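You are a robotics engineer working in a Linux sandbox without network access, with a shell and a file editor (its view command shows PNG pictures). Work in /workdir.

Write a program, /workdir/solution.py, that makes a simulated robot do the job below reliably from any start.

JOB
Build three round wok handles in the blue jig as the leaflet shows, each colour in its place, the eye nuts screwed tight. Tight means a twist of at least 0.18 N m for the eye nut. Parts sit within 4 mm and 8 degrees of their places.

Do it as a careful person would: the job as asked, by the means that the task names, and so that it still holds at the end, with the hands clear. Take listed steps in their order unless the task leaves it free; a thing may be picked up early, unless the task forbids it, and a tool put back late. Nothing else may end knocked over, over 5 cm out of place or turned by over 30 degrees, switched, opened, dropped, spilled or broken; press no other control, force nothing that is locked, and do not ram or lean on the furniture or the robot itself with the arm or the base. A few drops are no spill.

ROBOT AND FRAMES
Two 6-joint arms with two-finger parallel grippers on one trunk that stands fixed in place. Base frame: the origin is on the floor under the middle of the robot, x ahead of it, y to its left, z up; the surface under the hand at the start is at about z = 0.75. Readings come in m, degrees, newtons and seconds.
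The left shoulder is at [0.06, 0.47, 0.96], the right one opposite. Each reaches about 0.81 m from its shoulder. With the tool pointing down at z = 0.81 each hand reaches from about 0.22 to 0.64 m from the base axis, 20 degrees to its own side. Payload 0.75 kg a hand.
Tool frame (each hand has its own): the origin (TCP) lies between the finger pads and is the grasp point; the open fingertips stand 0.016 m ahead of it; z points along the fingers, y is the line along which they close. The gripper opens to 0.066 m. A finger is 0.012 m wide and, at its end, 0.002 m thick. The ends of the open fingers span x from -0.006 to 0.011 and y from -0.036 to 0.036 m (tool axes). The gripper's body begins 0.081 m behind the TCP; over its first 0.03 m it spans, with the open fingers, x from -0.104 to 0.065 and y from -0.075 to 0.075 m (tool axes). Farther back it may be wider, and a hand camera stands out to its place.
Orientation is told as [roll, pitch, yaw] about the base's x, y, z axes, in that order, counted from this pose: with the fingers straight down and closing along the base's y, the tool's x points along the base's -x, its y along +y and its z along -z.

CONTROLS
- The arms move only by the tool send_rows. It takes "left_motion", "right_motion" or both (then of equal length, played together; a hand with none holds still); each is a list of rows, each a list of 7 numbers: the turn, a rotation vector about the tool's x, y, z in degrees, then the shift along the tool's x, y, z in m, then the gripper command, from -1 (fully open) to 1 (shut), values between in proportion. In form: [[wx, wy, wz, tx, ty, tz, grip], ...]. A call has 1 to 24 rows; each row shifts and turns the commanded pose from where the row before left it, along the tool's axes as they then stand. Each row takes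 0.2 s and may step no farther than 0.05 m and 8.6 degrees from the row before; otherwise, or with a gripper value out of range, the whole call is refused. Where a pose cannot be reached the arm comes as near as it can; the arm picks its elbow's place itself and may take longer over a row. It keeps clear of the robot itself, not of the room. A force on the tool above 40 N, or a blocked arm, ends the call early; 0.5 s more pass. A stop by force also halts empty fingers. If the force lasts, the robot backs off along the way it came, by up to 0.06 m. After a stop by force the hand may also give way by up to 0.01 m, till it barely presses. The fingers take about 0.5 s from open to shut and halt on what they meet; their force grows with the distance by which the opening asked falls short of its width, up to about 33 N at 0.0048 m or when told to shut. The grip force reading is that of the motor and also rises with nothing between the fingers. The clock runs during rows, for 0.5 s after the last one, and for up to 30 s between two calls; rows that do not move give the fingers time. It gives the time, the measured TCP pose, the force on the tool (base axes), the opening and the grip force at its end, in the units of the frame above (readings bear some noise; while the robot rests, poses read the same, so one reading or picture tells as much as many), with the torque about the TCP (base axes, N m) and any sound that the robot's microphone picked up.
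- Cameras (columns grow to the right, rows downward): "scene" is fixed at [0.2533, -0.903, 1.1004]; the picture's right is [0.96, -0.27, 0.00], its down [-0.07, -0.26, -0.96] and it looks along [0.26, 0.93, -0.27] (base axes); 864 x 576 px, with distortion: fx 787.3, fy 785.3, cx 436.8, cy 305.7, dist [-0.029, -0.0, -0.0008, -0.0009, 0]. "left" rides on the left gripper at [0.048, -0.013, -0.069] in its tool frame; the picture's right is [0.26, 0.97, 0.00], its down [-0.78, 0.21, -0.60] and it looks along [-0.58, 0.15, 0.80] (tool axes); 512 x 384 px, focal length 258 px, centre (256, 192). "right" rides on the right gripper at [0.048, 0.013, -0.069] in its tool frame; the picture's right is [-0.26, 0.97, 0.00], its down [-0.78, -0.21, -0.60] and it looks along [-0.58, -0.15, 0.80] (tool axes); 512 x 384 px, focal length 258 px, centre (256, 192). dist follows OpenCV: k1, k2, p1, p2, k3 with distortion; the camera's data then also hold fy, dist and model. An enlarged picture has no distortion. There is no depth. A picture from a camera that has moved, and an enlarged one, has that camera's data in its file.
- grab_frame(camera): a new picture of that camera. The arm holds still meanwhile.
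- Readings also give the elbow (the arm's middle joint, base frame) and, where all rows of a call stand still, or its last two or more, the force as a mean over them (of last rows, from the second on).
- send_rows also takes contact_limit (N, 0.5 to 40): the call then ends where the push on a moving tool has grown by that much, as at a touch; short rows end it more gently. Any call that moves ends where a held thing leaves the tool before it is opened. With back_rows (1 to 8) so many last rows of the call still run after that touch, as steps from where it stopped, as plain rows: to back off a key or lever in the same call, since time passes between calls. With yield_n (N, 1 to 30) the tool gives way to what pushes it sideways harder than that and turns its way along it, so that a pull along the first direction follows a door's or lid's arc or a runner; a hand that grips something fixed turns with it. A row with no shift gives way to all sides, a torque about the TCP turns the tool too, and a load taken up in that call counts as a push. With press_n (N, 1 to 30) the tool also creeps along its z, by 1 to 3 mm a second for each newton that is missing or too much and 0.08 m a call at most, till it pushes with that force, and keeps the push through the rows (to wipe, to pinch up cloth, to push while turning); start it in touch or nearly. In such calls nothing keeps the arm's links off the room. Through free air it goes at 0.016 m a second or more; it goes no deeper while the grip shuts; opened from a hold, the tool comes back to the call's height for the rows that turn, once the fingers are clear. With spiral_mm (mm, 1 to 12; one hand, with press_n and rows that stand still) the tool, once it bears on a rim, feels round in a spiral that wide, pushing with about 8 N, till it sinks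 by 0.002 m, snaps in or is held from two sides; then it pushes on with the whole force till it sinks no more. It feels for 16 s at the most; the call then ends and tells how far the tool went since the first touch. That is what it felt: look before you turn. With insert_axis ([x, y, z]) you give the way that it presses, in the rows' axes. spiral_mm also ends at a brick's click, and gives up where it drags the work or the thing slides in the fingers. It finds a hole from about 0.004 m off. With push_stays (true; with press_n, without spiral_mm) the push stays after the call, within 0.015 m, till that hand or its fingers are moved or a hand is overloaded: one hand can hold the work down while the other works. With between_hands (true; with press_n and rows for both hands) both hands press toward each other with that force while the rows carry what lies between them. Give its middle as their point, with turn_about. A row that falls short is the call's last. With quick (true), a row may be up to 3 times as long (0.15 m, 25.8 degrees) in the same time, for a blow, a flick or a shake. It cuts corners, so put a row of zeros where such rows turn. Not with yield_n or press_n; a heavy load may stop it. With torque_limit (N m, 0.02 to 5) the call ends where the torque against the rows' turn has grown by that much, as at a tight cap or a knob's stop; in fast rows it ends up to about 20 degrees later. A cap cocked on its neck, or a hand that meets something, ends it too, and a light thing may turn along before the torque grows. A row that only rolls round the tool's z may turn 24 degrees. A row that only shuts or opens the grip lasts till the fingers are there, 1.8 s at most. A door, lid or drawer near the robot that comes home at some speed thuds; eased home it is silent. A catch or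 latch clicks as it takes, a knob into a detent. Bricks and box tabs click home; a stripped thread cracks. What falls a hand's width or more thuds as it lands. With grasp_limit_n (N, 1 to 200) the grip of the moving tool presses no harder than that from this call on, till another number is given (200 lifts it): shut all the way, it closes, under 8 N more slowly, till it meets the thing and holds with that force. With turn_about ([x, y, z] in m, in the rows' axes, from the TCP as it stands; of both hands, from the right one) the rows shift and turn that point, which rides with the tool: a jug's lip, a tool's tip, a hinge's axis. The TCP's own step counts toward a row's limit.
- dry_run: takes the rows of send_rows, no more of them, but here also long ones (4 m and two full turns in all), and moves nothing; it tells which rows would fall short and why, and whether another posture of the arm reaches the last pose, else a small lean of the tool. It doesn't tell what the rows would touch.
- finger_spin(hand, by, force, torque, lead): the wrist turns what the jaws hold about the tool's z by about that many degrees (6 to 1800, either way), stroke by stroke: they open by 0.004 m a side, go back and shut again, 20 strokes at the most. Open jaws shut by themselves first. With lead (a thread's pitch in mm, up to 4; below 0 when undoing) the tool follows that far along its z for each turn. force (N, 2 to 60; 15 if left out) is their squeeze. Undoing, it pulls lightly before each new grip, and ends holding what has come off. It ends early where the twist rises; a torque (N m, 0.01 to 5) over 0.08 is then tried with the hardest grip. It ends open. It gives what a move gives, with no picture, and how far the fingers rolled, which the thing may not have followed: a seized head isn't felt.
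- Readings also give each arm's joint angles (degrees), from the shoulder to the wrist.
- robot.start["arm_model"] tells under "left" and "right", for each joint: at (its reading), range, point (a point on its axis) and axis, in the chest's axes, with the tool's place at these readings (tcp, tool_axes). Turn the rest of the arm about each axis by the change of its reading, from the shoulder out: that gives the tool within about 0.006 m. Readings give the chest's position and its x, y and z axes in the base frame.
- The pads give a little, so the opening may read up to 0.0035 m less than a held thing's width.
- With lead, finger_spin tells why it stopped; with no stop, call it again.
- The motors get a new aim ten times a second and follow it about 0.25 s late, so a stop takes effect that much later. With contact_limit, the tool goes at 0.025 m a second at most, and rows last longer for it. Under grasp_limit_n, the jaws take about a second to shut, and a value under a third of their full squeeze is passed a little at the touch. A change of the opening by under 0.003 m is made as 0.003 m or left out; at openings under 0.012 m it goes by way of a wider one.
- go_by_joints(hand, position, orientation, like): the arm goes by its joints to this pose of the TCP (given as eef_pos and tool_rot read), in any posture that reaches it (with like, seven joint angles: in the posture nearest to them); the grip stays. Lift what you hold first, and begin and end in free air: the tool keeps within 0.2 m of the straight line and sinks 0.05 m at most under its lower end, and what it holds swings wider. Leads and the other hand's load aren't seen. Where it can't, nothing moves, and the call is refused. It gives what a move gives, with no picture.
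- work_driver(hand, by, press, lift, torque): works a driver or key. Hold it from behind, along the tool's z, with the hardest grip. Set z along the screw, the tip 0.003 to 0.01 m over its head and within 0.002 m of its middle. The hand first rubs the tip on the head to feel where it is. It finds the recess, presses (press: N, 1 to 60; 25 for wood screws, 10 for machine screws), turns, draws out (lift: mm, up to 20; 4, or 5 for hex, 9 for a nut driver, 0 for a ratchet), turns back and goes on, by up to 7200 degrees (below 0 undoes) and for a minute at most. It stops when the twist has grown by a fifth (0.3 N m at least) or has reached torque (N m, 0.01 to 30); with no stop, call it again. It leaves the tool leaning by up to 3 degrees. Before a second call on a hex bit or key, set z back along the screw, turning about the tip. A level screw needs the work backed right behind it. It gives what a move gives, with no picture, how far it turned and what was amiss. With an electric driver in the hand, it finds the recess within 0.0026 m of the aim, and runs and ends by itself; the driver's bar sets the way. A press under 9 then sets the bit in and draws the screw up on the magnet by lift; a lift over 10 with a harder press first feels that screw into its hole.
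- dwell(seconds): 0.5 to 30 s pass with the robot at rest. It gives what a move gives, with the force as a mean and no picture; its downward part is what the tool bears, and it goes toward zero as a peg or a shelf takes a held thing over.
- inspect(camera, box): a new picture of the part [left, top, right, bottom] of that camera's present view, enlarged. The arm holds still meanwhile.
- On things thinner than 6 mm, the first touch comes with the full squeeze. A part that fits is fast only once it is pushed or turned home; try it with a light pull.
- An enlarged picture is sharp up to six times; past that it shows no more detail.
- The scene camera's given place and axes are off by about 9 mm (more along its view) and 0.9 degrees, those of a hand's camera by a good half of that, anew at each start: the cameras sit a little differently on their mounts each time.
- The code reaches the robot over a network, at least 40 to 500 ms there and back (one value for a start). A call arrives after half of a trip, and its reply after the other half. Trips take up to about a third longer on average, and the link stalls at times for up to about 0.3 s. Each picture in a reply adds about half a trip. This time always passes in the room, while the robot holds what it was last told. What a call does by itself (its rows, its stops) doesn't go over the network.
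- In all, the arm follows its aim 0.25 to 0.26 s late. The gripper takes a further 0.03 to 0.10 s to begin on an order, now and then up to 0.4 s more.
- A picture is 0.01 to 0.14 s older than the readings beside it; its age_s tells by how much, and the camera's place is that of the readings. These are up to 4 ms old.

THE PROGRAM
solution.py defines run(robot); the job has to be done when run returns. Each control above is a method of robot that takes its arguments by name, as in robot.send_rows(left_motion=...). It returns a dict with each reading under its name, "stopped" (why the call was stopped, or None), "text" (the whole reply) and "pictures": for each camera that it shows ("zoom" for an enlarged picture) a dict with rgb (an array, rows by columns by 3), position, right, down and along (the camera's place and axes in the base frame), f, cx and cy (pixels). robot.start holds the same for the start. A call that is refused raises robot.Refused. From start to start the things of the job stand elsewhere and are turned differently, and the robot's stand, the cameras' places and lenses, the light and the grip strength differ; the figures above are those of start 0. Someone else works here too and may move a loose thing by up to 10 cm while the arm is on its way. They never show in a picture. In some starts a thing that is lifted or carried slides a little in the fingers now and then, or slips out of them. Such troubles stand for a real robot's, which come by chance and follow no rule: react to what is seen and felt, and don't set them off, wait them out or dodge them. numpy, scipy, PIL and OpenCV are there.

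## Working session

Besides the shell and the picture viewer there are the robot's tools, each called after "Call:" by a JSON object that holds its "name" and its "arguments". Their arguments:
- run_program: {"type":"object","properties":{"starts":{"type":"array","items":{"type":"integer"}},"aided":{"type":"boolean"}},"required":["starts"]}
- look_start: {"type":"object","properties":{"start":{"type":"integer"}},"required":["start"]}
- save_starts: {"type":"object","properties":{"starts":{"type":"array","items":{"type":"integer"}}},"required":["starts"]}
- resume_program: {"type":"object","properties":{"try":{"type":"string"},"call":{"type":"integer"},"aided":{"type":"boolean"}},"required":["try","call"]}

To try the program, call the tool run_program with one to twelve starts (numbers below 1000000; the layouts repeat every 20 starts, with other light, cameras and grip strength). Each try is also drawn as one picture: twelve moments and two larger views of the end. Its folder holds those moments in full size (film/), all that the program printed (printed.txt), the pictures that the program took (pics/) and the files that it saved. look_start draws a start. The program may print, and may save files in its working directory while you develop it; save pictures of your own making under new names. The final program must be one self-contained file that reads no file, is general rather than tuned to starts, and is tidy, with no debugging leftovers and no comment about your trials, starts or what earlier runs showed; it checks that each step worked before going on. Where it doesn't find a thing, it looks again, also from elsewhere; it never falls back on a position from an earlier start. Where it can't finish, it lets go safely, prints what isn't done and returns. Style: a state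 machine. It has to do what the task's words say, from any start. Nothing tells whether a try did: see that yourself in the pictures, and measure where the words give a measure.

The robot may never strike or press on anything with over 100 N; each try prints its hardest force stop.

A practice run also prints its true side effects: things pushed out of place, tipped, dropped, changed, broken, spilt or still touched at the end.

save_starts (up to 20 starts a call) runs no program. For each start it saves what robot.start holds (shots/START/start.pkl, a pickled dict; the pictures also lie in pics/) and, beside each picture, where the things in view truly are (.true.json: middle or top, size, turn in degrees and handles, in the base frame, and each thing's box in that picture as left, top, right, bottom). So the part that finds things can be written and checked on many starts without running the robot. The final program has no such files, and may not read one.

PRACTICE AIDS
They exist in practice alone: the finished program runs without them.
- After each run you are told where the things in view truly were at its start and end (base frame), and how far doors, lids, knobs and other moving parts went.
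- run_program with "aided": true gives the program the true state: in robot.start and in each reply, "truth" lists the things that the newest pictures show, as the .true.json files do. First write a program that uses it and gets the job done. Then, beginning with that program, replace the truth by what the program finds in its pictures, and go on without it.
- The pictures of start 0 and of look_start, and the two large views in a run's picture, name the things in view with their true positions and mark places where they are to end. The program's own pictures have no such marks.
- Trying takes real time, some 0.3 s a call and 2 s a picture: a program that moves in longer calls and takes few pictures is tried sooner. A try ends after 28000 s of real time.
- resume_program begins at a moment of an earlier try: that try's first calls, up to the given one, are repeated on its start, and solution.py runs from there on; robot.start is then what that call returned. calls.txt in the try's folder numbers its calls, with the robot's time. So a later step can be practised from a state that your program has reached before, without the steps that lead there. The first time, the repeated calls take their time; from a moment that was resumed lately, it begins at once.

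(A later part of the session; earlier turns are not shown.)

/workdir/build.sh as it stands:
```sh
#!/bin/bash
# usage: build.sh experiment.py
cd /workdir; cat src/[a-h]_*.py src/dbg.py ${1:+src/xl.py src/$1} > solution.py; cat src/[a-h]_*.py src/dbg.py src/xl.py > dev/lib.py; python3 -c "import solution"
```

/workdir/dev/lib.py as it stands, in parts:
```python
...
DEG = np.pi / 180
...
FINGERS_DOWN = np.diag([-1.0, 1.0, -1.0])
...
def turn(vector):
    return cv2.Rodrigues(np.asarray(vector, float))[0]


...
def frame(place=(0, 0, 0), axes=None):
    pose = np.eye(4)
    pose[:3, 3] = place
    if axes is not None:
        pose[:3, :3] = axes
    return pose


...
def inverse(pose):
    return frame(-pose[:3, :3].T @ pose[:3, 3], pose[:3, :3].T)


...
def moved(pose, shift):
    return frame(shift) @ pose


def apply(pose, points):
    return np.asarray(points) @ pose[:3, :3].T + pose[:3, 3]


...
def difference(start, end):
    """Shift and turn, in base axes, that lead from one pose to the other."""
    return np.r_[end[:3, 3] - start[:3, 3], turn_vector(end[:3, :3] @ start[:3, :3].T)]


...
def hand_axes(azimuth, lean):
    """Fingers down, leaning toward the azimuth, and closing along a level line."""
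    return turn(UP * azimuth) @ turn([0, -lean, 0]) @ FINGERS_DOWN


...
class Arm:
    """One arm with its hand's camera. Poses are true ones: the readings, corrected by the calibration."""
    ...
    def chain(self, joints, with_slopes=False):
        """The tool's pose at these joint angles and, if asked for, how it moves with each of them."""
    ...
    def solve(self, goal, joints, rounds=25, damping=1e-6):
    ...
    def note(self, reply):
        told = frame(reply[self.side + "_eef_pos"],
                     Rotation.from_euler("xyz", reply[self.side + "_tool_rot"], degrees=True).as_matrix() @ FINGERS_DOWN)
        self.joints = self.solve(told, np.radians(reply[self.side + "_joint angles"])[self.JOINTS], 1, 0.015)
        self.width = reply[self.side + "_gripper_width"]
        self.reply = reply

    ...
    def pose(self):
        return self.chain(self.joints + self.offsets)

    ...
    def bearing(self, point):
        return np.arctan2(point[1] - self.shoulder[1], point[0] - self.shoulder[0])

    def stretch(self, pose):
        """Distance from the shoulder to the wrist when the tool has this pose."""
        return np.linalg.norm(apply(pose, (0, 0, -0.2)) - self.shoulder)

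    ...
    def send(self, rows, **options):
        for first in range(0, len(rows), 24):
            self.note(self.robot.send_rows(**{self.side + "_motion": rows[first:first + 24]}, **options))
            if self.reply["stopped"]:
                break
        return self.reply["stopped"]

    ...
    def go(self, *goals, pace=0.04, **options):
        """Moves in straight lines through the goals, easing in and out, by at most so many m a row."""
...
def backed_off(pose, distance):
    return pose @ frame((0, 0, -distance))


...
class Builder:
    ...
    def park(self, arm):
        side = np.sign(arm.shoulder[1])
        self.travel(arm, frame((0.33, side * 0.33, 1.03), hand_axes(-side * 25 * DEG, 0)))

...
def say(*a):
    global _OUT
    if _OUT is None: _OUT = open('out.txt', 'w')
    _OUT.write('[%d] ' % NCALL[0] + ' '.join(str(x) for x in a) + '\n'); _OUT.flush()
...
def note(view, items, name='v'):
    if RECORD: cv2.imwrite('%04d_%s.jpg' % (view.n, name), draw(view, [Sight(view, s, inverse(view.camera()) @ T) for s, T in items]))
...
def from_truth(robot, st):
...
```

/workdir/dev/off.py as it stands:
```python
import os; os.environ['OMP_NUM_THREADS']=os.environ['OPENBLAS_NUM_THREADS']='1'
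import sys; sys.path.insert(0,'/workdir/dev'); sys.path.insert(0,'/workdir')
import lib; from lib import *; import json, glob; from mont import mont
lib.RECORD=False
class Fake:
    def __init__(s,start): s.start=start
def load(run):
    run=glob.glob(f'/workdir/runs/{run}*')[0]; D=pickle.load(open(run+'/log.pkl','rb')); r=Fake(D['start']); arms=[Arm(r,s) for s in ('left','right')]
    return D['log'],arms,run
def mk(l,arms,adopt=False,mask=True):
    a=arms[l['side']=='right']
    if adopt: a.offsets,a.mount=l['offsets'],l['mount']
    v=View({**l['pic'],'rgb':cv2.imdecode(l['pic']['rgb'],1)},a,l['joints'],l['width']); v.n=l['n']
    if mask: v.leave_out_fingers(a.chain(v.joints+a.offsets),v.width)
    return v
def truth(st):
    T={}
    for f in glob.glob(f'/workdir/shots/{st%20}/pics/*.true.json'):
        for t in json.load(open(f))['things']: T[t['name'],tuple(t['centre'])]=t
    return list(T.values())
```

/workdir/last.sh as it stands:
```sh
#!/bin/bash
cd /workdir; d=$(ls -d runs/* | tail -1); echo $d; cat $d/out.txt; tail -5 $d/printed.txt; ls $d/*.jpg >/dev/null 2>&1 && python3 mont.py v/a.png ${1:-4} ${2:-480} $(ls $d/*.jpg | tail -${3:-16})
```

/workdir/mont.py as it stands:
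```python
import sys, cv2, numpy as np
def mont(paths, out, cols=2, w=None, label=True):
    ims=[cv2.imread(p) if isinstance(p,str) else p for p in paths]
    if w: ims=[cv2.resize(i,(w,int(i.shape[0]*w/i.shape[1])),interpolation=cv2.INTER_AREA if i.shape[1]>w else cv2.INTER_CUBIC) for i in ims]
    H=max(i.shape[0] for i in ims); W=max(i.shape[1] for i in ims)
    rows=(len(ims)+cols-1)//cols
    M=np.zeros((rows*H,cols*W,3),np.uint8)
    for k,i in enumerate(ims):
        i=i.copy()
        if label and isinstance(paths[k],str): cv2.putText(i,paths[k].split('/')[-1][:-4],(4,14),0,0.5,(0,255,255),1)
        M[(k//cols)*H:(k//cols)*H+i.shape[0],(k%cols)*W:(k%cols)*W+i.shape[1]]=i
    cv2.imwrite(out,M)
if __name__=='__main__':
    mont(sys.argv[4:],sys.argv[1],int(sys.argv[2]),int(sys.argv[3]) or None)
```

```bash
cd /workdir && ./last.sh 6 320 20 | cut -c1-200 | sed 's/\[0.49[0-9], -0.0[0-9]*, 0.836\], //'
```

```text
runs/017_start3
[345] shut roll -59.6 tcp [ 0.14 -0.36 27.82] w 0.003 32.7 Mz 0.05 [([0.5, -0.031, 0.927], -76.0, 1, [0.907, 0.948])] (-89.0, 1)
[346] turned roll -48.4 tcp [-0.43 -1.07 28.42] w 0.003 33.4 Mz -0.08 [([0.499, -0.032, 0.928], -88.0, 1, [0.907, 0.948])] (-93.0, 1)
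[347] turned roll -36.3 tcp [-0.1  -1.12 28.33] w 0.0027 33.0 Mz -0.08 [([0.499, -0.032, 0.928], -100.0, 1, [0.907, 0.948])] (-93.0, 1)
[348] turned roll -24.5 tcp [ 0.33 -1.02 28.11] w 0.0025 32.6 Mz -0.09 [([0.499, -0.032, 0.928], -112.0, 1, [0.907, 0.948])] (-93.0, 1)
[349] turned roll -12.6 tcp [ 0.48 -1.29 27.8 ] w 0.0025 32.4 Mz -0.14 [([0.499, -0.032, 0.928], -123.0, 1, [0.907, 0.948])] (-93.0, 1)
[351] turned roll -7.5 tcp [ 0.49 -1.32 27.63] w 0.0025 32.4 Mz -0.14 [([0.499, -0.032, 0.928], -128.0, 1, [0.907, 0.948])] (-93.0, 1)
[352] turned roll -2.7 tcp [ 0.3  -1.26 27.55] w 0.0025 32.1 Mz -0.17 [([0.498, -0.032, 0.927], -132.0, 1, [0.907, 0.948])] (-93.0, 1)
[353] turned roll 2.4 tcp [-0.07 -0.73 27.54] w 0.0025 32.3 Mz -0.23 [([0.498, -0.031, 0.928], -137.0, 1, [0.907, 0.948])] (-94.0, 1)
[354] turned roll 7.2 tcp [-0.15 -0.7  27.61] w 0.0025 32.5 Mz -0.22 [([0.498, -0.031, 0.928], -142.0, 0, [0.907, 0.948])] (-94.0, 0)
[355] turned roll 12.4 tcp [ 0.7   0.01 27.44] w 0.0025 32.5 Mz -0.22 [([0.499, -0.03, 0.927], -147.0, 0, [0.907, 0.948])] (-94.0, 0)
[357] turned roll 17.2 tcp [ 0.53  0.13 27.44] w 0.0025 32.2 Mz -0.28 [([0.498, -0.03, 0.927], -151.0, 0, [0.907, 0.948])] (-94.0, 0)
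[358] turned roll 21.6 tcp [ 0.53  0.07 27.3 ] w 0.0025 32.8 Mz -0.38 [([0.498, -0.03, 0.927], -155.0, 0, [0.907, 0.948])] (-94.0, 0)
[359] turned roll 26.7 tcp [ 0.73 -0.26 27.32] w 0.0025 32.9 Mz -0.46 [([0.499, -0.03, 0.927], -160.0, 0, [0.907, 0.948])] (-94.0, 0)
[360] turned roll 31.3 tcp [ 0.85  0.   27.34] w 0.0027 32.6 Mz -0.47 [([0.499, -0.03, 0.927], -164.0, 0, [0.907, 0.948])] (-94.0, 0)
[361] turned roll 35.9 tcp [ 1.17  0.04 27.11] w 0.0027 33.0 Mz -0.58 [([0.499, -0.03, 0.927], -169.0, 0, [0.907, 0.948])] (-94.0, 0)
[363] turned roll 40.7 tcp [ 1.52 -0.19 26.93] w 0.003 32.6 Mz -0.62 [([0.499, -0.03, 0.927], -173.0, 0, [0.907, 0.948])] (-94.0, 0)
[364] turned roll 45.4 tcp [ 0.9  -1.09 26.95] w 0.0035 33.1 Mz -0.69 [([0.498, -0.031, 0.927], -176.0, 0, [0.907, 0.947])] (-95.0, 0)
[365] turned roll 50.6 tcp [ 1.03 -1.02 26.81] w 0.004 33.4 Mz -0.66 [([0.498, -0.03, 0.927], -179.0, 0, [0.907, 0.948])] (-95.0, 0)
[366] turned roll 55.5 tcp [ 1.31 -0.89 26.74] w 0.0045 32.1 Mz -0.70 [([0.498, -0.03, 0.927], 178.0, 0, [0.907, 0.947])] (-95.0, 0)
[367] turned roll 60.3 tcp [ 1.29 -1.   26.76] w 0.0057 32.6 Mz -0.80 [([0.498, -0.03, 0.927], 177.0, 0, [0.907, 0.947])] (-95.0, 0)
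[369] turned roll 65.8 tcp [ 1.74 -1.02 26.65] w 0.007 32.5 Mz -0.72 [([0.498, -0.03, 0.927], 176.0, 0, [0.907, 0.947])] (-95.0, 0)
[370] turned roll 70.3 tcp [ 1.94 -1.41 26.54] w 0.0075 33.0 Mz -0.79 [([0.497, -0.03, 0.927], 176.0, 0, [0.907, 0.947])] (-95.0, 0)
[371] turned roll 75.2 tcp [ 1.84 -1.54 26.72] w 0.0085 32.9 Mz -0.80 [([0.497, -0.029, 0.927], 174.0, 0, [0.907, 0.948])] (-95.0, 0)
[372] turned roll 80.9 tcp [ 3.28 -2.43 26.8 ] w 0.0085 32.3 Mz -0.55 [([0.496, -0.029, 0.927], 174.0, 1, [0.907, 0.948])] (-95.0, 1)
[373] turned roll 85.9 tcp [ 4.88 -2.24 26.64] w 0.0083 33.2 Mz -0.55 [([0.496, -0.028, 0.927], 173.0, 1, [0.907, 0.948])] (-94.0, 1)
[375] turned roll 91.6 tcp [ 5.39 -3.17 26.43] w 0.0083 32.7 Mz -0.43 [([0.496, -0.028, 0.927], 173.0, 1, [0.907, 0.948])] (-94.0, 1)
[376] turned roll 96.8 tcp [ 5.67 -3.41 26.36] w 0.0083 33.5 Mz -0.43 [([0.496, -0.027, 0.927], 173.0, 1, [0.907, 0.948])] (-94.0, 1)
[377] turned roll 102.0 tcp [ 5.77 -3.9  26.21] w 0.0077 33.0 Mz -0.42 [([0.495, -0.026, 0.927], 174.0, 2, [0.906, 0.948])] (-93.0, 2)
[378] turned roll 106.6 tcp [ 5.79 -2.49 26.06] w 0.008 32.7 Mz -0.41 [([0.495, -0.024, 0.927], 174.0, 2, [0.906, 0.948])] (-93.0, 2)
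[379] turned roll 112.3 tcp [ 4.82 -3.35 26.44] w 0.007 33.3 Mz -0.23 [([0.493, -0.023, 0.927], 174.0, 3, [0.906, 0.948])] (-92.0, 3)
[381] turned roll 117.6 tcp [ 3.84 -1.94 26.83] w 0.0065 33.4 Mz -0.13 [([0.492, -0.021, 0.927], 176.0, 4, [0.906, 0.948])] (-91.0, 4)
[383] open roll 117.7 tcp [ 2.73 -1.67 27.33] w 0.0503 0.0 Mz -0.06 [([0.498, -0.03, 0.927], 176.0, 0, [0.907, 0.947])] (-90.0, 0)
```

View /workdir/v/a.png

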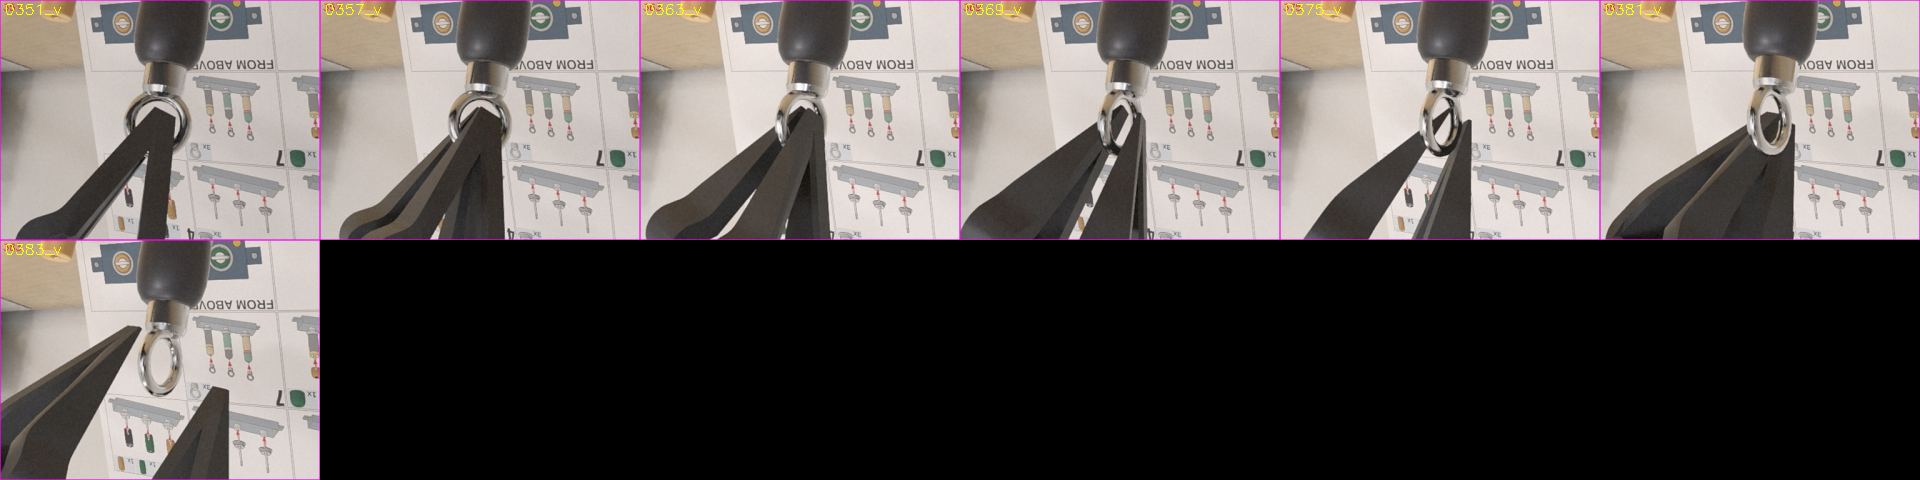

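```bash
cd /workdir && cat > dev/t13.py <<'E'
from off import *
r=Fake(pickle.load(open('/workdir/shots/3/start.pkl','rb'))); arms=[Arm(r,s) for s in ('left','right')]
a=arms[1]; print('roll axis in tool', apply(inverse(a.rest_pose),a.pivots[5])*1e3, a.rest_pose[:3,:3].T@a.axes[5])
def logs(n): return [l for l in pickle.load(open(glob.glob(f'/workdir/runs/{n}*')[0]+'/log.pkl','rb'))['log'] if l['kind']=='call']
def told(r,s): return frame(r[s+'_eef_pos'],Rotation.from_euler('xyz',r[s+'_tool_rot'],degrees=True).as_matrix()@FINGERS_DOWN)
def step(row): return frame(row[3:6],turn(np.radians(row[:3])))
if __name__=='__main__':
  for a,rng in ((arms[0],(159,200)),(arms[1],(213,345))):
    s=a.side; cmd=None
    for l in logs('013')+logs('016'):
        rows=l['kw'].get(s+'_motion')
        if not rows: continue
        a.note(l['r']); T=told(l['r'],s)
        if cmd is None: cmd=T; q=a.joints; continue
        peak=cmd
        for row in rows: peak=cmd; cmd=cmd@step(row)
        E=a.chain(a.joints)@inverse(T)
        sl=lambda C:(a.solve(E@C,a.joints)-a.joints)/DEG
        if rng[0]<=l['n']<=rng[1] and (l['n']<230 or 270<l['n']<312): print(l['n'],len(rows),'moved',((a.joints-q)/DEG)[:5],'peak',sl(peak)[:5],'rest',sl(cmd)[:5],'q3 %.0f'%(a.joints[2]/DEG))
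        q=a.joints
E
python3 dev/t13.py
```

```text
roll axis in tool [ -0.06  -0.03 -95.  ] [0. 0. 1.]
162 5 moved [ 0.22  1.   -0.64 -0.22 -0.3 ] peak [ 0.2  -0.47  0.7  -0.1  -0.72] rest [ 0.13 -1.45  0.94 -0.03 -0.75] q3 36
163 5 moved [ 0.27 -0.02  0.07 -0.27  0.15] peak [-0.04 -2.46  0.42  0.43 -0.48] rest [-0.1  -1.48  0.55  0.36 -0.54] q3 36
164 5 moved [-0.17 -0.04 -0.48  0.46  0.45] peak [-0.2  -2.49  0.56  0.3  -0.78] rest [-0.14 -1.52  0.69  0.22 -0.84] q3 36
165 5 moved [-0.17  0.05  0.08  0.06 -0.38] peak [-0.08 -1.38  0.57  0.01 -0.58] rest [-0.02 -1.39  0.39  0.09 -0.5 ] q3 36
166 5 moved [ 0.1  -0.17  1.58 -0.13 -0.67] peak [ 0.05 -2.47 -0.52 -0.01  0.06] rest [-0.01 -1.49 -0.74  0.08  0.  ] q3 37
169 5 moved [-0.01  1.31 -6.48  0.03  4.31] peak [ 0.01 -0.32  1.01  0.13 -1.19] rest [ 0.   -1.3   1.26  0.04 -1.3 ] q3 31
170 5 moved [-0.12  0.43  2.02  0.12 -1.68] peak [ 0.21 -0.52  1.3  -0.19 -1.  ] rest [ 0.14 -1.54  1.26 -0.11 -0.99] q3 33
171 5 moved [ 0.09 -0.1   0.94 -0.27 -0.45] peak [ 0.23 -2.76  0.75 -0.04 -0.26] rest [ 0.17 -1.79  0.52  0.05 -0.32] q3 34
172 5 moved [ 0.21 -0.16  0.59 -0.07  0.3 ] peak [ 0.04 -2.91 -0.71  0.33 -0.04] rest [-0.01 -1.94 -0.56  0.27 -0.11] q3 35
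173 5 moved [-0.11 -0.18 -2.41  0.35  0.88] peak [-0.13 -2.68  0.13  0.17 -0.38] rest [-0.07 -1.7   0.25  0.09 -0.43] q3 32
176 5 moved [-0.27 -1.15  3.6   0.21 -2.49] peak [ 0.07 -2.73  0.67 -0.01 -0.66] rest [ 0.13 -1.76  0.44 -0.09 -0.55] q3 36
177 5 moved [ 0.14  0.07 -0.88 -0.2   0.77] peak [ 0.24 -1.61  1.09 -0.12 -1.11] rest [ 0.18 -1.61  0.91 -0.04 -1.03] q3 35
178 5 moved [ 0.17 -0.11  1.3  -0.04 -1.18] peak [ 0.13 -1.67  1.06  0.1  -0.97] rest [ 0.07 -1.68  0.9   0.02 -0.9 ] q3 36
179 5 moved [-0.02 -0.08  0.57 -0.02 -0.33] peak [-0.1  -1.54 -0.35  0.19 -0.  ] rest [-0.04 -1.53 -0.19  0.11 -0.07] q3 37
180 5 moved [-0.05  0.22 -3.2   0.14  2.42] peak [-0.15 -0.8   2.07  0.14 -1.82] rest [-0.1  -1.77  2.28  0.06 -1.92] q3 33
183 5 moved [-0.12 -0.5   5.42  0.02 -4.3 ] peak [-0.15 -2.67  0.1   0.17 -0.28] rest [-0.09 -1.68 -0.16  0.09 -0.16] q3 39
184 5 moved [-0.01 -0.12 -2.61  0.37  1.9 ] peak [-0.1  -2.69  0.42 -0.11 -0.55] rest [-0.1  -1.72  0.56 -0.19 -0.61] q3 36
185 5 moved [-0.01 -0.07  0.8  -0.71 -0.42] peak [-0.02 -1.65  0.64  0.09 -0.7 ] rest [-0.08 -1.65  0.47  0.17 -0.62] q3 37
186 5 moved [-0.13 -0.04 -0.19  0.59 -0.08] peak [ 0.13 -1.57  0.3   0.05 -0.58] rest [ 0.07 -1.56  0.47 -0.02 -0.5 ] q3 37
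187 5 moved [-0.    0.05 -0.26 -0.14  0.73] peak [ 0.3  -1.63  1.03 -0.24 -1.11] rest [ 0.24 -1.63  0.87 -0.16 -1.19] q3 37
190 5 moved [ 0.37  0.02 -0.24 -0.46 -0.15] peak [ 0.06 -0.2  -0.05  0.23 -0.48] rest [-0.   -1.2   0.23  0.3  -0.61] q3 36
191 5 moved [-0.23  0.1  -0.38  0.51  0.45] peak [-0.03  0.1  -0.21  0.23 -0.45] rest [ 0.02 -0.88  0.04  0.14 -0.56] q3 36
192 5 moved [-0.01  0.53 -1.15 -0.08  0.65] peak [ 0.11  0.03  0.44  0.02 -0.83] rest [ 0.05 -0.96  0.71  0.09 -0.95] q3 35
193 5 moved [-0.02 -0.15  1.34  0.09 -1.14] peak [ 0.18 -1.98  0.59 -0.21 -0.54] rest [ 0.12 -0.99  0.33 -0.12 -0.43] q3 36
194 5 moved [ 0.01  0.09 -0.63 -0.18  0.78] peak [ 0.21 -1.1   0.33 -0.15 -0.51] rest [ 0.15 -1.1   0.51 -0.07 -0.59] q3 36
197 19 moved [ 0.01  2.44 -0.95 -0.05  0.73] peak [ 0.14 -0.48  1.17  0.03 -1.16] rest [ 0.14 -1.46  1.22  0.02 -1.18] q3 35
198 11 moved [ 0.07  0.07  6.09 -0.18 -6.24] peak [ 0.08 -0.1   0.48  0.13 -0.64] rest [ 0.07 -1.09  0.38  0.21 -0.6 ] q3 41
199 2 moved [ 0.01  0.06 -0.34  0.    0.18] peak [ 0.07 -1.16  0.73  0.2  -0.79] rest [ 0.07 -1.16  0.73  0.2  -0.79] q3 40
200 8 moved [ 0.05 -8.5   8.77 -0.14  0.21] peak [ 0.07 -2.37  0.15  0.26 -0.19] rest [ 0.02 -1.4  -0.06  0.34 -0.26] q3 49
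216 5 moved [ 0.17  1.14 -0.27  0.04 -0.93] peak [-0.2   0.81 -0.09  0.77 -0.23] rest [-0.28 -0.14 -0.25  0.85 -0.16] q3 56
217 5 moved [ 0.01 -0.04  1.34 -0.02 -0.72] peak [-0.25 -1.66 -0.03  0.67 -0.25] rest [-0.29 -0.7  -0.23  0.75 -0.16] q3 57
218 5 moved [-0.   -0.36  0.24 -0.49 -0.37] peak [-0.32 -1.84 -0.62  1.03  0.31] rest [-0.31 -0.88 -0.47  1.11  0.24] q3 57
219 5 moved [ 0.02 -0.07 -0.22  0.27  0.59] peak [-0.34 -1.85 -0.77  1.26  0.2 ] rest [-0.32 -0.9  -0.59  1.18  0.12] q3 57
220 5 moved [ 0.01 -0.37  0.34  0.29 -0.13] peak [-0.42 -1.54 -1.25  1.05  0.09] rest [-0.34 -0.59 -1.08  0.97  0.17] q3 57
223 5 moved [ 0.    0.13 -1.55 -0.08  0.79] peak [-0.42  0.93 -0.95  1.15 -0.02] rest [-0.38 -0.04 -0.74  1.07 -0.12] q3 56
224 5 moved [-0.1   0.35  0.43  0.39 -0.4 ] peak [-0.34  1.15 -0.72  0.86 -0.06] rest [-0.29  0.18 -0.85  0.78  0.  ] q3 56
227 19 moved [ 0.11  2.78 -0.45 -0.1   0.01] peak [-0.37  0.66 -0.64  0.89  0.16] rest [-0.38 -0.3  -0.61  0.89  0.14] q3 56
228 8 moved [-0.01  0.82  1.62 -0.19 -2.76] peak [-0.34  0.53  0.41  0.97 -0.43] rest [-0.35 -0.42  0.24  1.06 -0.35] q3 57
229 2 moved [-0.02  0.01 -0.02 -0.19  0.19] peak [-0.33 -0.45  0.29  1.24 -0.56] rest [-0.33 -0.45  0.29  1.24 -0.56] q3 57
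271 2 moved [ 0.02 -0.03  0.08  0.04 -0.58] peak [-0.45 -0.07 -0.8   1.2   0.62] rest [-0.45 -0.07 -0.8   1.2   0.62] q3 42
272 8 moved [-0.1  -0.03  0.02  0.04  0.54] peak [-0.34 -0.12 -0.63  1.15 -0.12] rest [-0.33 -0.13 -0.62  1.14 -0.13] q3 43
274 2 moved [ 0.03  0.02 -0.06 -0.1   0.18] peak [-0.37 -0.04 -0.79  1.24 -0.16] rest [-0.37 -0.04 -0.79  1.24 -0.16] q3 42
275 9 moved [-0.03  0.01  0.21  0.23 -0.4 ] peak [-0.33  0.06 -1.22  0.98  0.45] rest [-0.33  0.06 -1.23  0.96  0.45] q3 43
276 2 moved [ 0.04 -0.07  0.16  0.07 -0.4 ] peak [-0.37  0.   -1.13  0.91  0.67] rest [-0.37  0.   -1.13  0.91  0.67] q3 43
277 8 moved [-0.21 -0.07  0.41 -0.24  0.07] peak [-0.15  0.12 -1.62  1.16  0.62] rest [-0.15  0.12 -1.61  1.14  0.6 ] q3 43
279 2 moved [ 0.04 -0.04 -0.01  0.38 -0.03] peak [-0.21  0.06 -1.4   0.8   0.47] rest [-0.21  0.06 -1.4   0.8   0.47] q3 43
280 9 moved [ 0.06  0.06 -0.25 -0.12 -0.22] peak [-0.27  0.12 -1.41  0.92  0.95] rest [-0.26  0.12 -1.41  0.9   0.95] q3 43
281 5 moved [ 0.2  -0.07  0.71 -0.28  0.53] peak [-0.26 -1.12 -1.43  0.87  0.62] rest [-0.31 -0.18 -1.6   0.94  0.54] q3 44
282 5 moved [-0.08 -0.02 -0.31  0.08 -0.58] peak [-0.37 -1.32 -1.68  1.03  0.65] rest [-0.29 -0.36 -1.53  0.94  0.75] q3 43
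283 2 moved [ 0.08 -0.11  0.02  0.14 -0.02] peak [-0.37 -0.17 -1.73  0.8   0.9 ] rest [-0.37 -0.17 -1.73  0.8   0.9 ] q3 43
284 8 moved [-0.17 -0.01 -0.39 -0.16  0.37] peak [-0.2  -0.17 -1.3   0.99  0.47] rest [-0.19 -0.18 -1.29  0.97  0.45] q3 43
286 2 moved [ 0.07  0.01 -0.08 -0.06  0.02] peak [-0.27 -0.19 -1.22  1.06  0.43] rest [-0.27 -0.19 -1.22  1.06  0.43] q3 43
287 9 moved [ 0.09  0.   -0.04 -0.2  -0.09] peak [-0.36 -0.21 -1.15  1.22  0.54] rest [-0.35 -0.21 -1.15  1.2   0.54] q3 43
288 5 moved [ 0.01 -0.05  0.22  0.29  0.06] peak [-0.49 -1.15 -0.68  1.29  0.36] rest [-0.41 -0.2  -0.86  1.19  0.44] q3 43
289 2 moved [-0.   -0.03 -0.43  0.03  0.33] peak [-0.41 -0.25 -0.27  1.15 -0.01] rest [-0.41 -0.25 -0.27  1.15 -0.01] q3 43
290 8 moved [-0.05 -0.06  1.03 -0.03 -0.76] peak [-0.38 -0.2  -1.26  1.28  0.68] rest [-0.37 -0.21 -1.25  1.26  0.66] q3 44
292 2 moved [-0.02  0.   -0.06 -0.01  0.43] peak [-0.35 -0.18 -1.25  1.26  0.27] rest [-0.35 -0.18 -1.25  1.26  0.27] q3 44
293 9 moved [ 0.02  0.03 -0.72  0.09  0.29] peak [-0.37 -0.17 -0.61  1.14  0.09] rest [-0.36 -0.18 -0.61  1.12  0.09] q3 43
294 5 moved [ 0.02 -0.01  0.47 -0.   -0.55] peak [-0.38 -0.15 -0.28  0.95  0.04] rest [-0.38 -0.15 -0.46  1.03  0.13] q3 43
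295 2 moved [ 0.05 -0.15  0.62  0.01 -0.7 ] peak [-0.43 -0.01 -1.08  1.02  0.82] rest [-0.43 -0.01 -1.08  1.02  0.82] q3 44
296 8 moved [-0.11 -0.02  0.19 -0.04  0.27] peak [-0.32 -0.04 -1.18  1.07  0.45] rest [-0.31 -0.05 -1.16  1.05  0.43] q3 44
298 2 moved [ 0.01 -0.    0.01 -0.11  0.05] peak [-0.32 -0.1  -1.04  1.18  0.27] rest [-0.32 -0.1  -1.04  1.18  0.27] q3 44
299 9 moved [ 0.02  0.03  0.01  0.16 -0.25] peak [-0.34  0.03 -1.4   0.98  0.83] rest [-0.34  0.03 -1.39  0.96  0.82] q3 44
300 5 moved [ 0.06  0.31 -1.37 -0.34  1.25] peak [-0.33  0.65 -0.51  1.11 -0.03] rest [-0.41 -0.29 -0.33  1.21 -0.11] q3 43
301 5 moved [-0.17 -0.03  1.05  0.55 -1.21] peak [-0.35 -1.31 -0.46  0.92  0.35] rest [-0.28 -0.35 -0.67  0.83  0.44] q3 44
302 5 moved [ 0.27 -0.03  0.5  -0.7   0.31] peak [-0.39 -1.33 -1.68  1.13  0.74] rest [-0.44 -0.39 -1.48  1.2   0.65] q3 44
303 5 moved [-0.23 -0.03 -1.12  0.63  0.2 ] peak [-0.43 -1.41 -1.24  0.97  0.66] rest [-0.35 -0.46 -1.07  0.89  0.58] q3 43
304 2 moved [ 0.01 -0.08  0.09 -0.11  0.  ] peak [-0.39 -0.43 -1.06  1.08  0.51] rest [-0.39 -0.43 -1.06  1.08  0.51] q3 43
305 8 moved [-0.12 -0.08  0.65 -0.02 -0.32] peak [-0.27 -0.31 -1.79  1.11  0.87] rest [-0.26 -0.32 -1.77  1.1   0.84] q3 44
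307 2 moved [ 0.   -0.   -0.1   0.15  0.11] peak [-0.27 -0.33 -1.65  0.97  0.71] rest [-0.27 -0.33 -1.65  0.97  0.71] q3 44
308 9 moved [ 0.03 -0.01 -1.01 -0.02  0.65] peak [-0.28 -0.29 -0.69  0.93  0.13] rest [-0.28 -0.3  -0.68  0.91  0.12] q3 43
309 5 moved [ 0.26 -0.01  0.75 -0.38 -0.47] peak [-0.31  0.74 -0.4   0.95 -0.06] rest [-0.39 -0.22 -0.56  1.05  0.01] q3 44
310 2 moved [ 0.06 -0.13  0.61  0.05 -0.28] peak [-0.44 -0.07 -1.22  0.99  0.32] rest [-0.44 -0.07 -1.22  0.99  0.32] q3 44
311 8 moved [-0.21  0.01  0.12 -0.07 -0.2 ] peak [-0.26 -0.13 -1.23  1.15  0.42] rest [-0.25 -0.14 -1.2   1.13  0.39] q3 44
```

```bash
cd /workdir && cut -c1-170 runs/006_start0/out.txt | head -48; grep -n "def rep" -A4 runs/006_start0/solution.py | cut -c1-250
```

```text
arrive [-2.4 -1.3  1.1] [ 0.01 -0.62  0.85  0.24 -0.18  0.03]
zero row [-1.6 -0.5 -0.1] [-0.01 -0.33  0.57  0.3  -0.2  -0.05]
zero row [-1.4 -0.4  0. ] [-0.01 -0.32  0.54  0.3  -0.21 -0.05]
zero row [-1.3 -0.4  0. ] [-0.02 -0.3   0.52  0.29 -0.24 -0.05]
zero row [-1.1 -0.4  0.1] [-0.03 -0.28  0.46  0.29 -0.21 -0.06]
zero row [-1.1 -0.7  0.1] [-0.05 -0.3   0.48  0.29 -0.2  -0.06]
dwell 2 [-0.9 -0.7  0.1] [-0.07 -0.26  0.42  0.3  -0.18 -0.07]
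dwell 2 [-0.7 -0.7 -0.1] [-0.08 -0.21  0.38  0.3  -0.15 -0.08]
dwell 5 [-0.5 -0.5 -0.7] [-0.08 -0.09  0.26  0.31 -0.1  -0.04]
dwell 10 [-0.2 -1.  -1.7] [-0.13 -0.01  0.27  0.3  -0.09 -0.06]
dwell 20 [-0.2 -1.1 -3.1] [-0.15  0.12  0.27  0.37 -0.07 -0.08]
20 zero rows [-0.2 -1.1 -3.4] [-0.15  0.14  0.28  0.37 -0.08 -0.08]
20 zero rows [-0.2 -1.1 -3.6] [-0.15  0.17  0.26  0.37 -0.08 -0.08]
20 zero rows [-0.3 -0.9 -3.9] [-0.13  0.2   0.26  0.37 -0.1  -0.07]
dither 6 [ -1.3  -0.6 -13.9] [-0.06  1.14  0.22  0.47 -0.01 -0.38]
dither 6 [-1.3 -1.5 -6.2] [-0.01  0.37  0.29  0.03  0.22 -0.17]
dither 6 [ 1.1  0.8 -1.3] [-0.02  0.49 -0.69  0.03  0.42  0.02]
dither 6 [-1.   0.9 -8.7] [ 0.06  0.69  0.31  0.24 -0.49 -0.31]
dither 6 [ 1.7 -0.3 -7. ] [-0.18  0.91 -0.44  0.17  0.18 -0.34]
dither 12 [-1.6  1.7 -5.5] [ 0.17  0.84 -0.71  0.25  0.82 -0.2 ]
dither 12 [ -1.3   0.3 -11.3] [ 0.02  1.14 -0.26  0.39  0.42 -0.23]
dither 12 [ -1.1  -1.6 -10.5] [-0.08  0.84  0.12  0.22  0.36 -0.15]
dither 12 [-0.6 -0.3 -5.6] [-0.09  0.59 -0.22  0.48  0.41 -0.42]
dither 12 [ -1.1  -0.6 -11.1] [-0.1   1.07 -0.19  0.58  0.51 -0.4 ]
from above [-0.1  0.3 -2.3] [-0.06  0.37 -0.37  0.38  0.39 -0.32]
from above [-2.4  0.7  1. ] [ 0.14 -0.23  0.16  0.29  0.2  -0.14]
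from above [-1.3 -0.3 -3.9] [-0.03  0.2   0.23  0.39  0.04 -0.24]
from above [-1.2  0.2 -0.5] [ 0.01 -0.03  0.09  0.33  0.11 -0.21]
from above [-1.4  0.   5.8] [ 0.02 -0.74  0.3   0.32  0.   -0.14]
from above [-1.5 -0.6  0.7] [-0.01 -0.35  0.45  0.26 -0.06 -0.08]
down 3 [-1.5 -0.3  2.6] [ 0.   -0.46  0.33  0.31  0.02 -0.13]
down 3 [-1.7 -0.5  3.2] [-0.   -0.6   0.48  0.34 -0.06 -0.21]
down 3 [-1.9 -0.2  4.4] [ 0.02 -0.68  0.4   0.37  0.05 -0.24]
down 3 [-1.5 -0.4  6.3] [-0.02 -0.86  0.42  0.39 -0.01 -0.29]
down 3 [-1.6 -0.4  8.1] [ 0.   -0.98  0.28  0.34  0.25 -0.26]
down 3 [-2.1 -0.8  7.5] [ 0.02 -1.1   0.63  0.27 -0.01 -0.1 ]
down 3 [-2.  -0.7  7.4] [ 0.02 -1.11  0.67  0.3  -0.05 -0.18]
down 3 [-2.1 -0.9  7.9] [ 0.   -1.22  0.79  0.33 -0.15 -0.23]
6.3/12.9 3.0/7.1 1.0/3.2 0.1/0.3 0.2/0.2 0.5/0.3 0.5/0.4
6.9/1.1 3.4/6.4 1.7/13.9 2.9/8.8 0.9/-5.3 2.1/-6.7 1.5/-0.1
0.8/-0.5 0.4/-0.4 0.4/-0.5 0.4/-0.7 0.4/-0.9 0.3/-1.3 0.2/-1.6
4.8/-4.3 2.8/-4.6 0.4/0.1 0.5/0.4 1.6/2.2 1.6/2.2 1.3/2.3
1.8/4.7 0.6/2.7 0.6/2.2 0.6/0.7 0.6/0.2 0.7/-0.0 0.7/-0.4
89:def rep(a,t):
90-    qc=a.ik(a.cmd,a.q); F.write('%s %s %s\n'%(t,np.round(gap(a.cmd,a.T)[:3]*1e3,1),np.degrees(a.q-qc)))
91-def run(robot):
92-    global F; F=open('out.txt','w')
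93-    R=a=Arm(robot,'right'); L=Arm(robot,'left'); L.move(tool([.3,.3,1.05],-20,10))
```

```bash
cd /workdir && cat > src/x8.py <<'E'
def run2(robot):
    b = from_truth(robot, 3); a = b.arms[0]; b.park(b.arms[1]); a.offsets = np.zeros(6)
    P = np.array([.498, -.03, .94]); G = frame(P, hand_axes(a.bearing(P), 30 * DEG)); a.go(backed_off(G, .04), G); a.note(robot.dwell(seconds=3)); q0 = a.joints.copy(); say(q0 / DEG, a.stretch(G))
    def rep(t): say(t, ((a.joints - q0) / DEG), np.round(np.array(a.reply['left_joint angles'])[a.JOINTS] - q0 / DEG, 1), (a.pose[:3, 3] - a.chain(q0)[:3, 3]) * 1e3, a.reply['clock'])
    for name, j, amp, n, kw in (('base', 0, .3, 1, {}), ('sh', 1, .2, 1, {}), ('roll', 5, 2, 1, {}), ('sh4', 1, .6, 4, {}), ('wr', 4, .5, 3, {}), ('sh-cl', 1, .6, 4, dict(contact_limit=40))):
        c = q0.copy()
        for k in range(8):
            rows = []
            for i in range(n):
                d = c + np.eye(6)[j] * amp * DEG / n * (1, 1, -1, -1, -1, -1, 1, 1)[k]; rows += a.rows(a.chain(c), a.chain(d)); c = d
            a.send(rows, **kw); rep(name)
    rng = np.random.default_rng(0)
    for k in range(8):
        H = moved(G, rng.normal(0, .002, 3) * (k > 1)); e = Rotation.from_matrix(H[:3, :3] @ FINGERS_DOWN.T).as_euler('xyz', degrees=True)
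        try: a.note(robot.go_by_joints(hand='left', position=H[:3, 3].tolist(), orientation=e.tolist(), like=a.reply['left_joint angles'])); say('gbj', difference(H, a.pose)[:3] * 1e3, (a.joints - a.solve(H, a.joints)) / DEG, a.reply['clock'])
        except robot.Refused as x: say(x)
E
./build.sh x8.py
```

```text
(no output)
```

Call:
{"name": "run_program", "arguments": {"starts": [3]}}

```text
start 3: the program ran to its end; ended at 91 s after 59 calls; force stops 0; side effects: none; picture: runs/018_start3/film.png
truly, at the start (base frame, m): socket rod middle [0.623, 0.285, 0.834], turned -90.0 degrees; flame guard middle [0.539, 0.294, 0.756], turned -74.0 degrees; beech long grip middle [0.625, -0.273, 0.781], turned -105.0 degrees; red grip band middle [0.337, 0.033, 0.756], turned -119.0 degrees; green grip end middle [0.628, -0.345, 0.765], turned -87.0 degrees; socket rod middle [0.623, 0.225, 0.834], turned -90.0 degrees; flame guard middle [0.534, 0.218, 0.756], turned -93.0 degrees; green long grip middle [0.546, -0.412, 0.781], turned -87.0 degrees; white grip band middle [0.332, 0.273, 0.756], turned -89.0 degrees; black grip end middle [0.557, -0.332, 0.765], turned -85.0 degrees; socket rod middle [0.623, 0.165, 0.834], turned -90.0 degrees; flame guard middle [0.424, 0.089, 0.756], turned -79.0 degrees; black long grip middle [0.593, -0.154, 0.781], turned -112.0 degrees; yellow grip band middle [0.463, 0.193, 0.756], turned -85.0 degrees; beech grip end middle [0.405, -0.252, 0.765], turned -112.0 degrees; eye nut middle [0.326, -0.196, 0.77], turned -68.0 degrees
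truly, at the end (base frame, m): socket rod middle [0.623, 0.285, 0.834], turned -90.0 degrees; flame guard middle [0.539, 0.294, 0.756], turned -74.0 degrees; beech long grip middle [0.625, -0.273, 0.781], turned -105.0 degrees; red grip band middle [0.337, 0.033, 0.756], turned -119.0 degrees; green grip end middle [0.628, -0.345, 0.765], turned -87.0 degrees; socket rod middle [0.623, 0.225, 0.834], turned -90.0 degrees; flame guard middle [0.534, 0.218, 0.756], turned -93.0 degrees; green long grip middle [0.546, -0.412, 0.781], turned -87.0 degrees; white grip band middle [0.332, 0.273, 0.756], turned -89.0 degrees; black grip end middle [0.557, -0.332, 0.765], turned -85.0 degrees; socket rod middle [0.623, 0.165, 0.834], turned -90.0 degrees; flame guard middle [0.424, 0.089, 0.756], turned -79.0 degrees; black long grip middle [0.593, -0.154, 0.781], turned -112.0 degrees; yellow grip band middle [0.463, 0.193, 0.756], turned -85.0 degrees; beech grip end middle [0.405, -0.252, 0.765], turned -112.0 degrees; eye nut middle [0.326, -0.196, 0.77], turned -68.0 degrees
```

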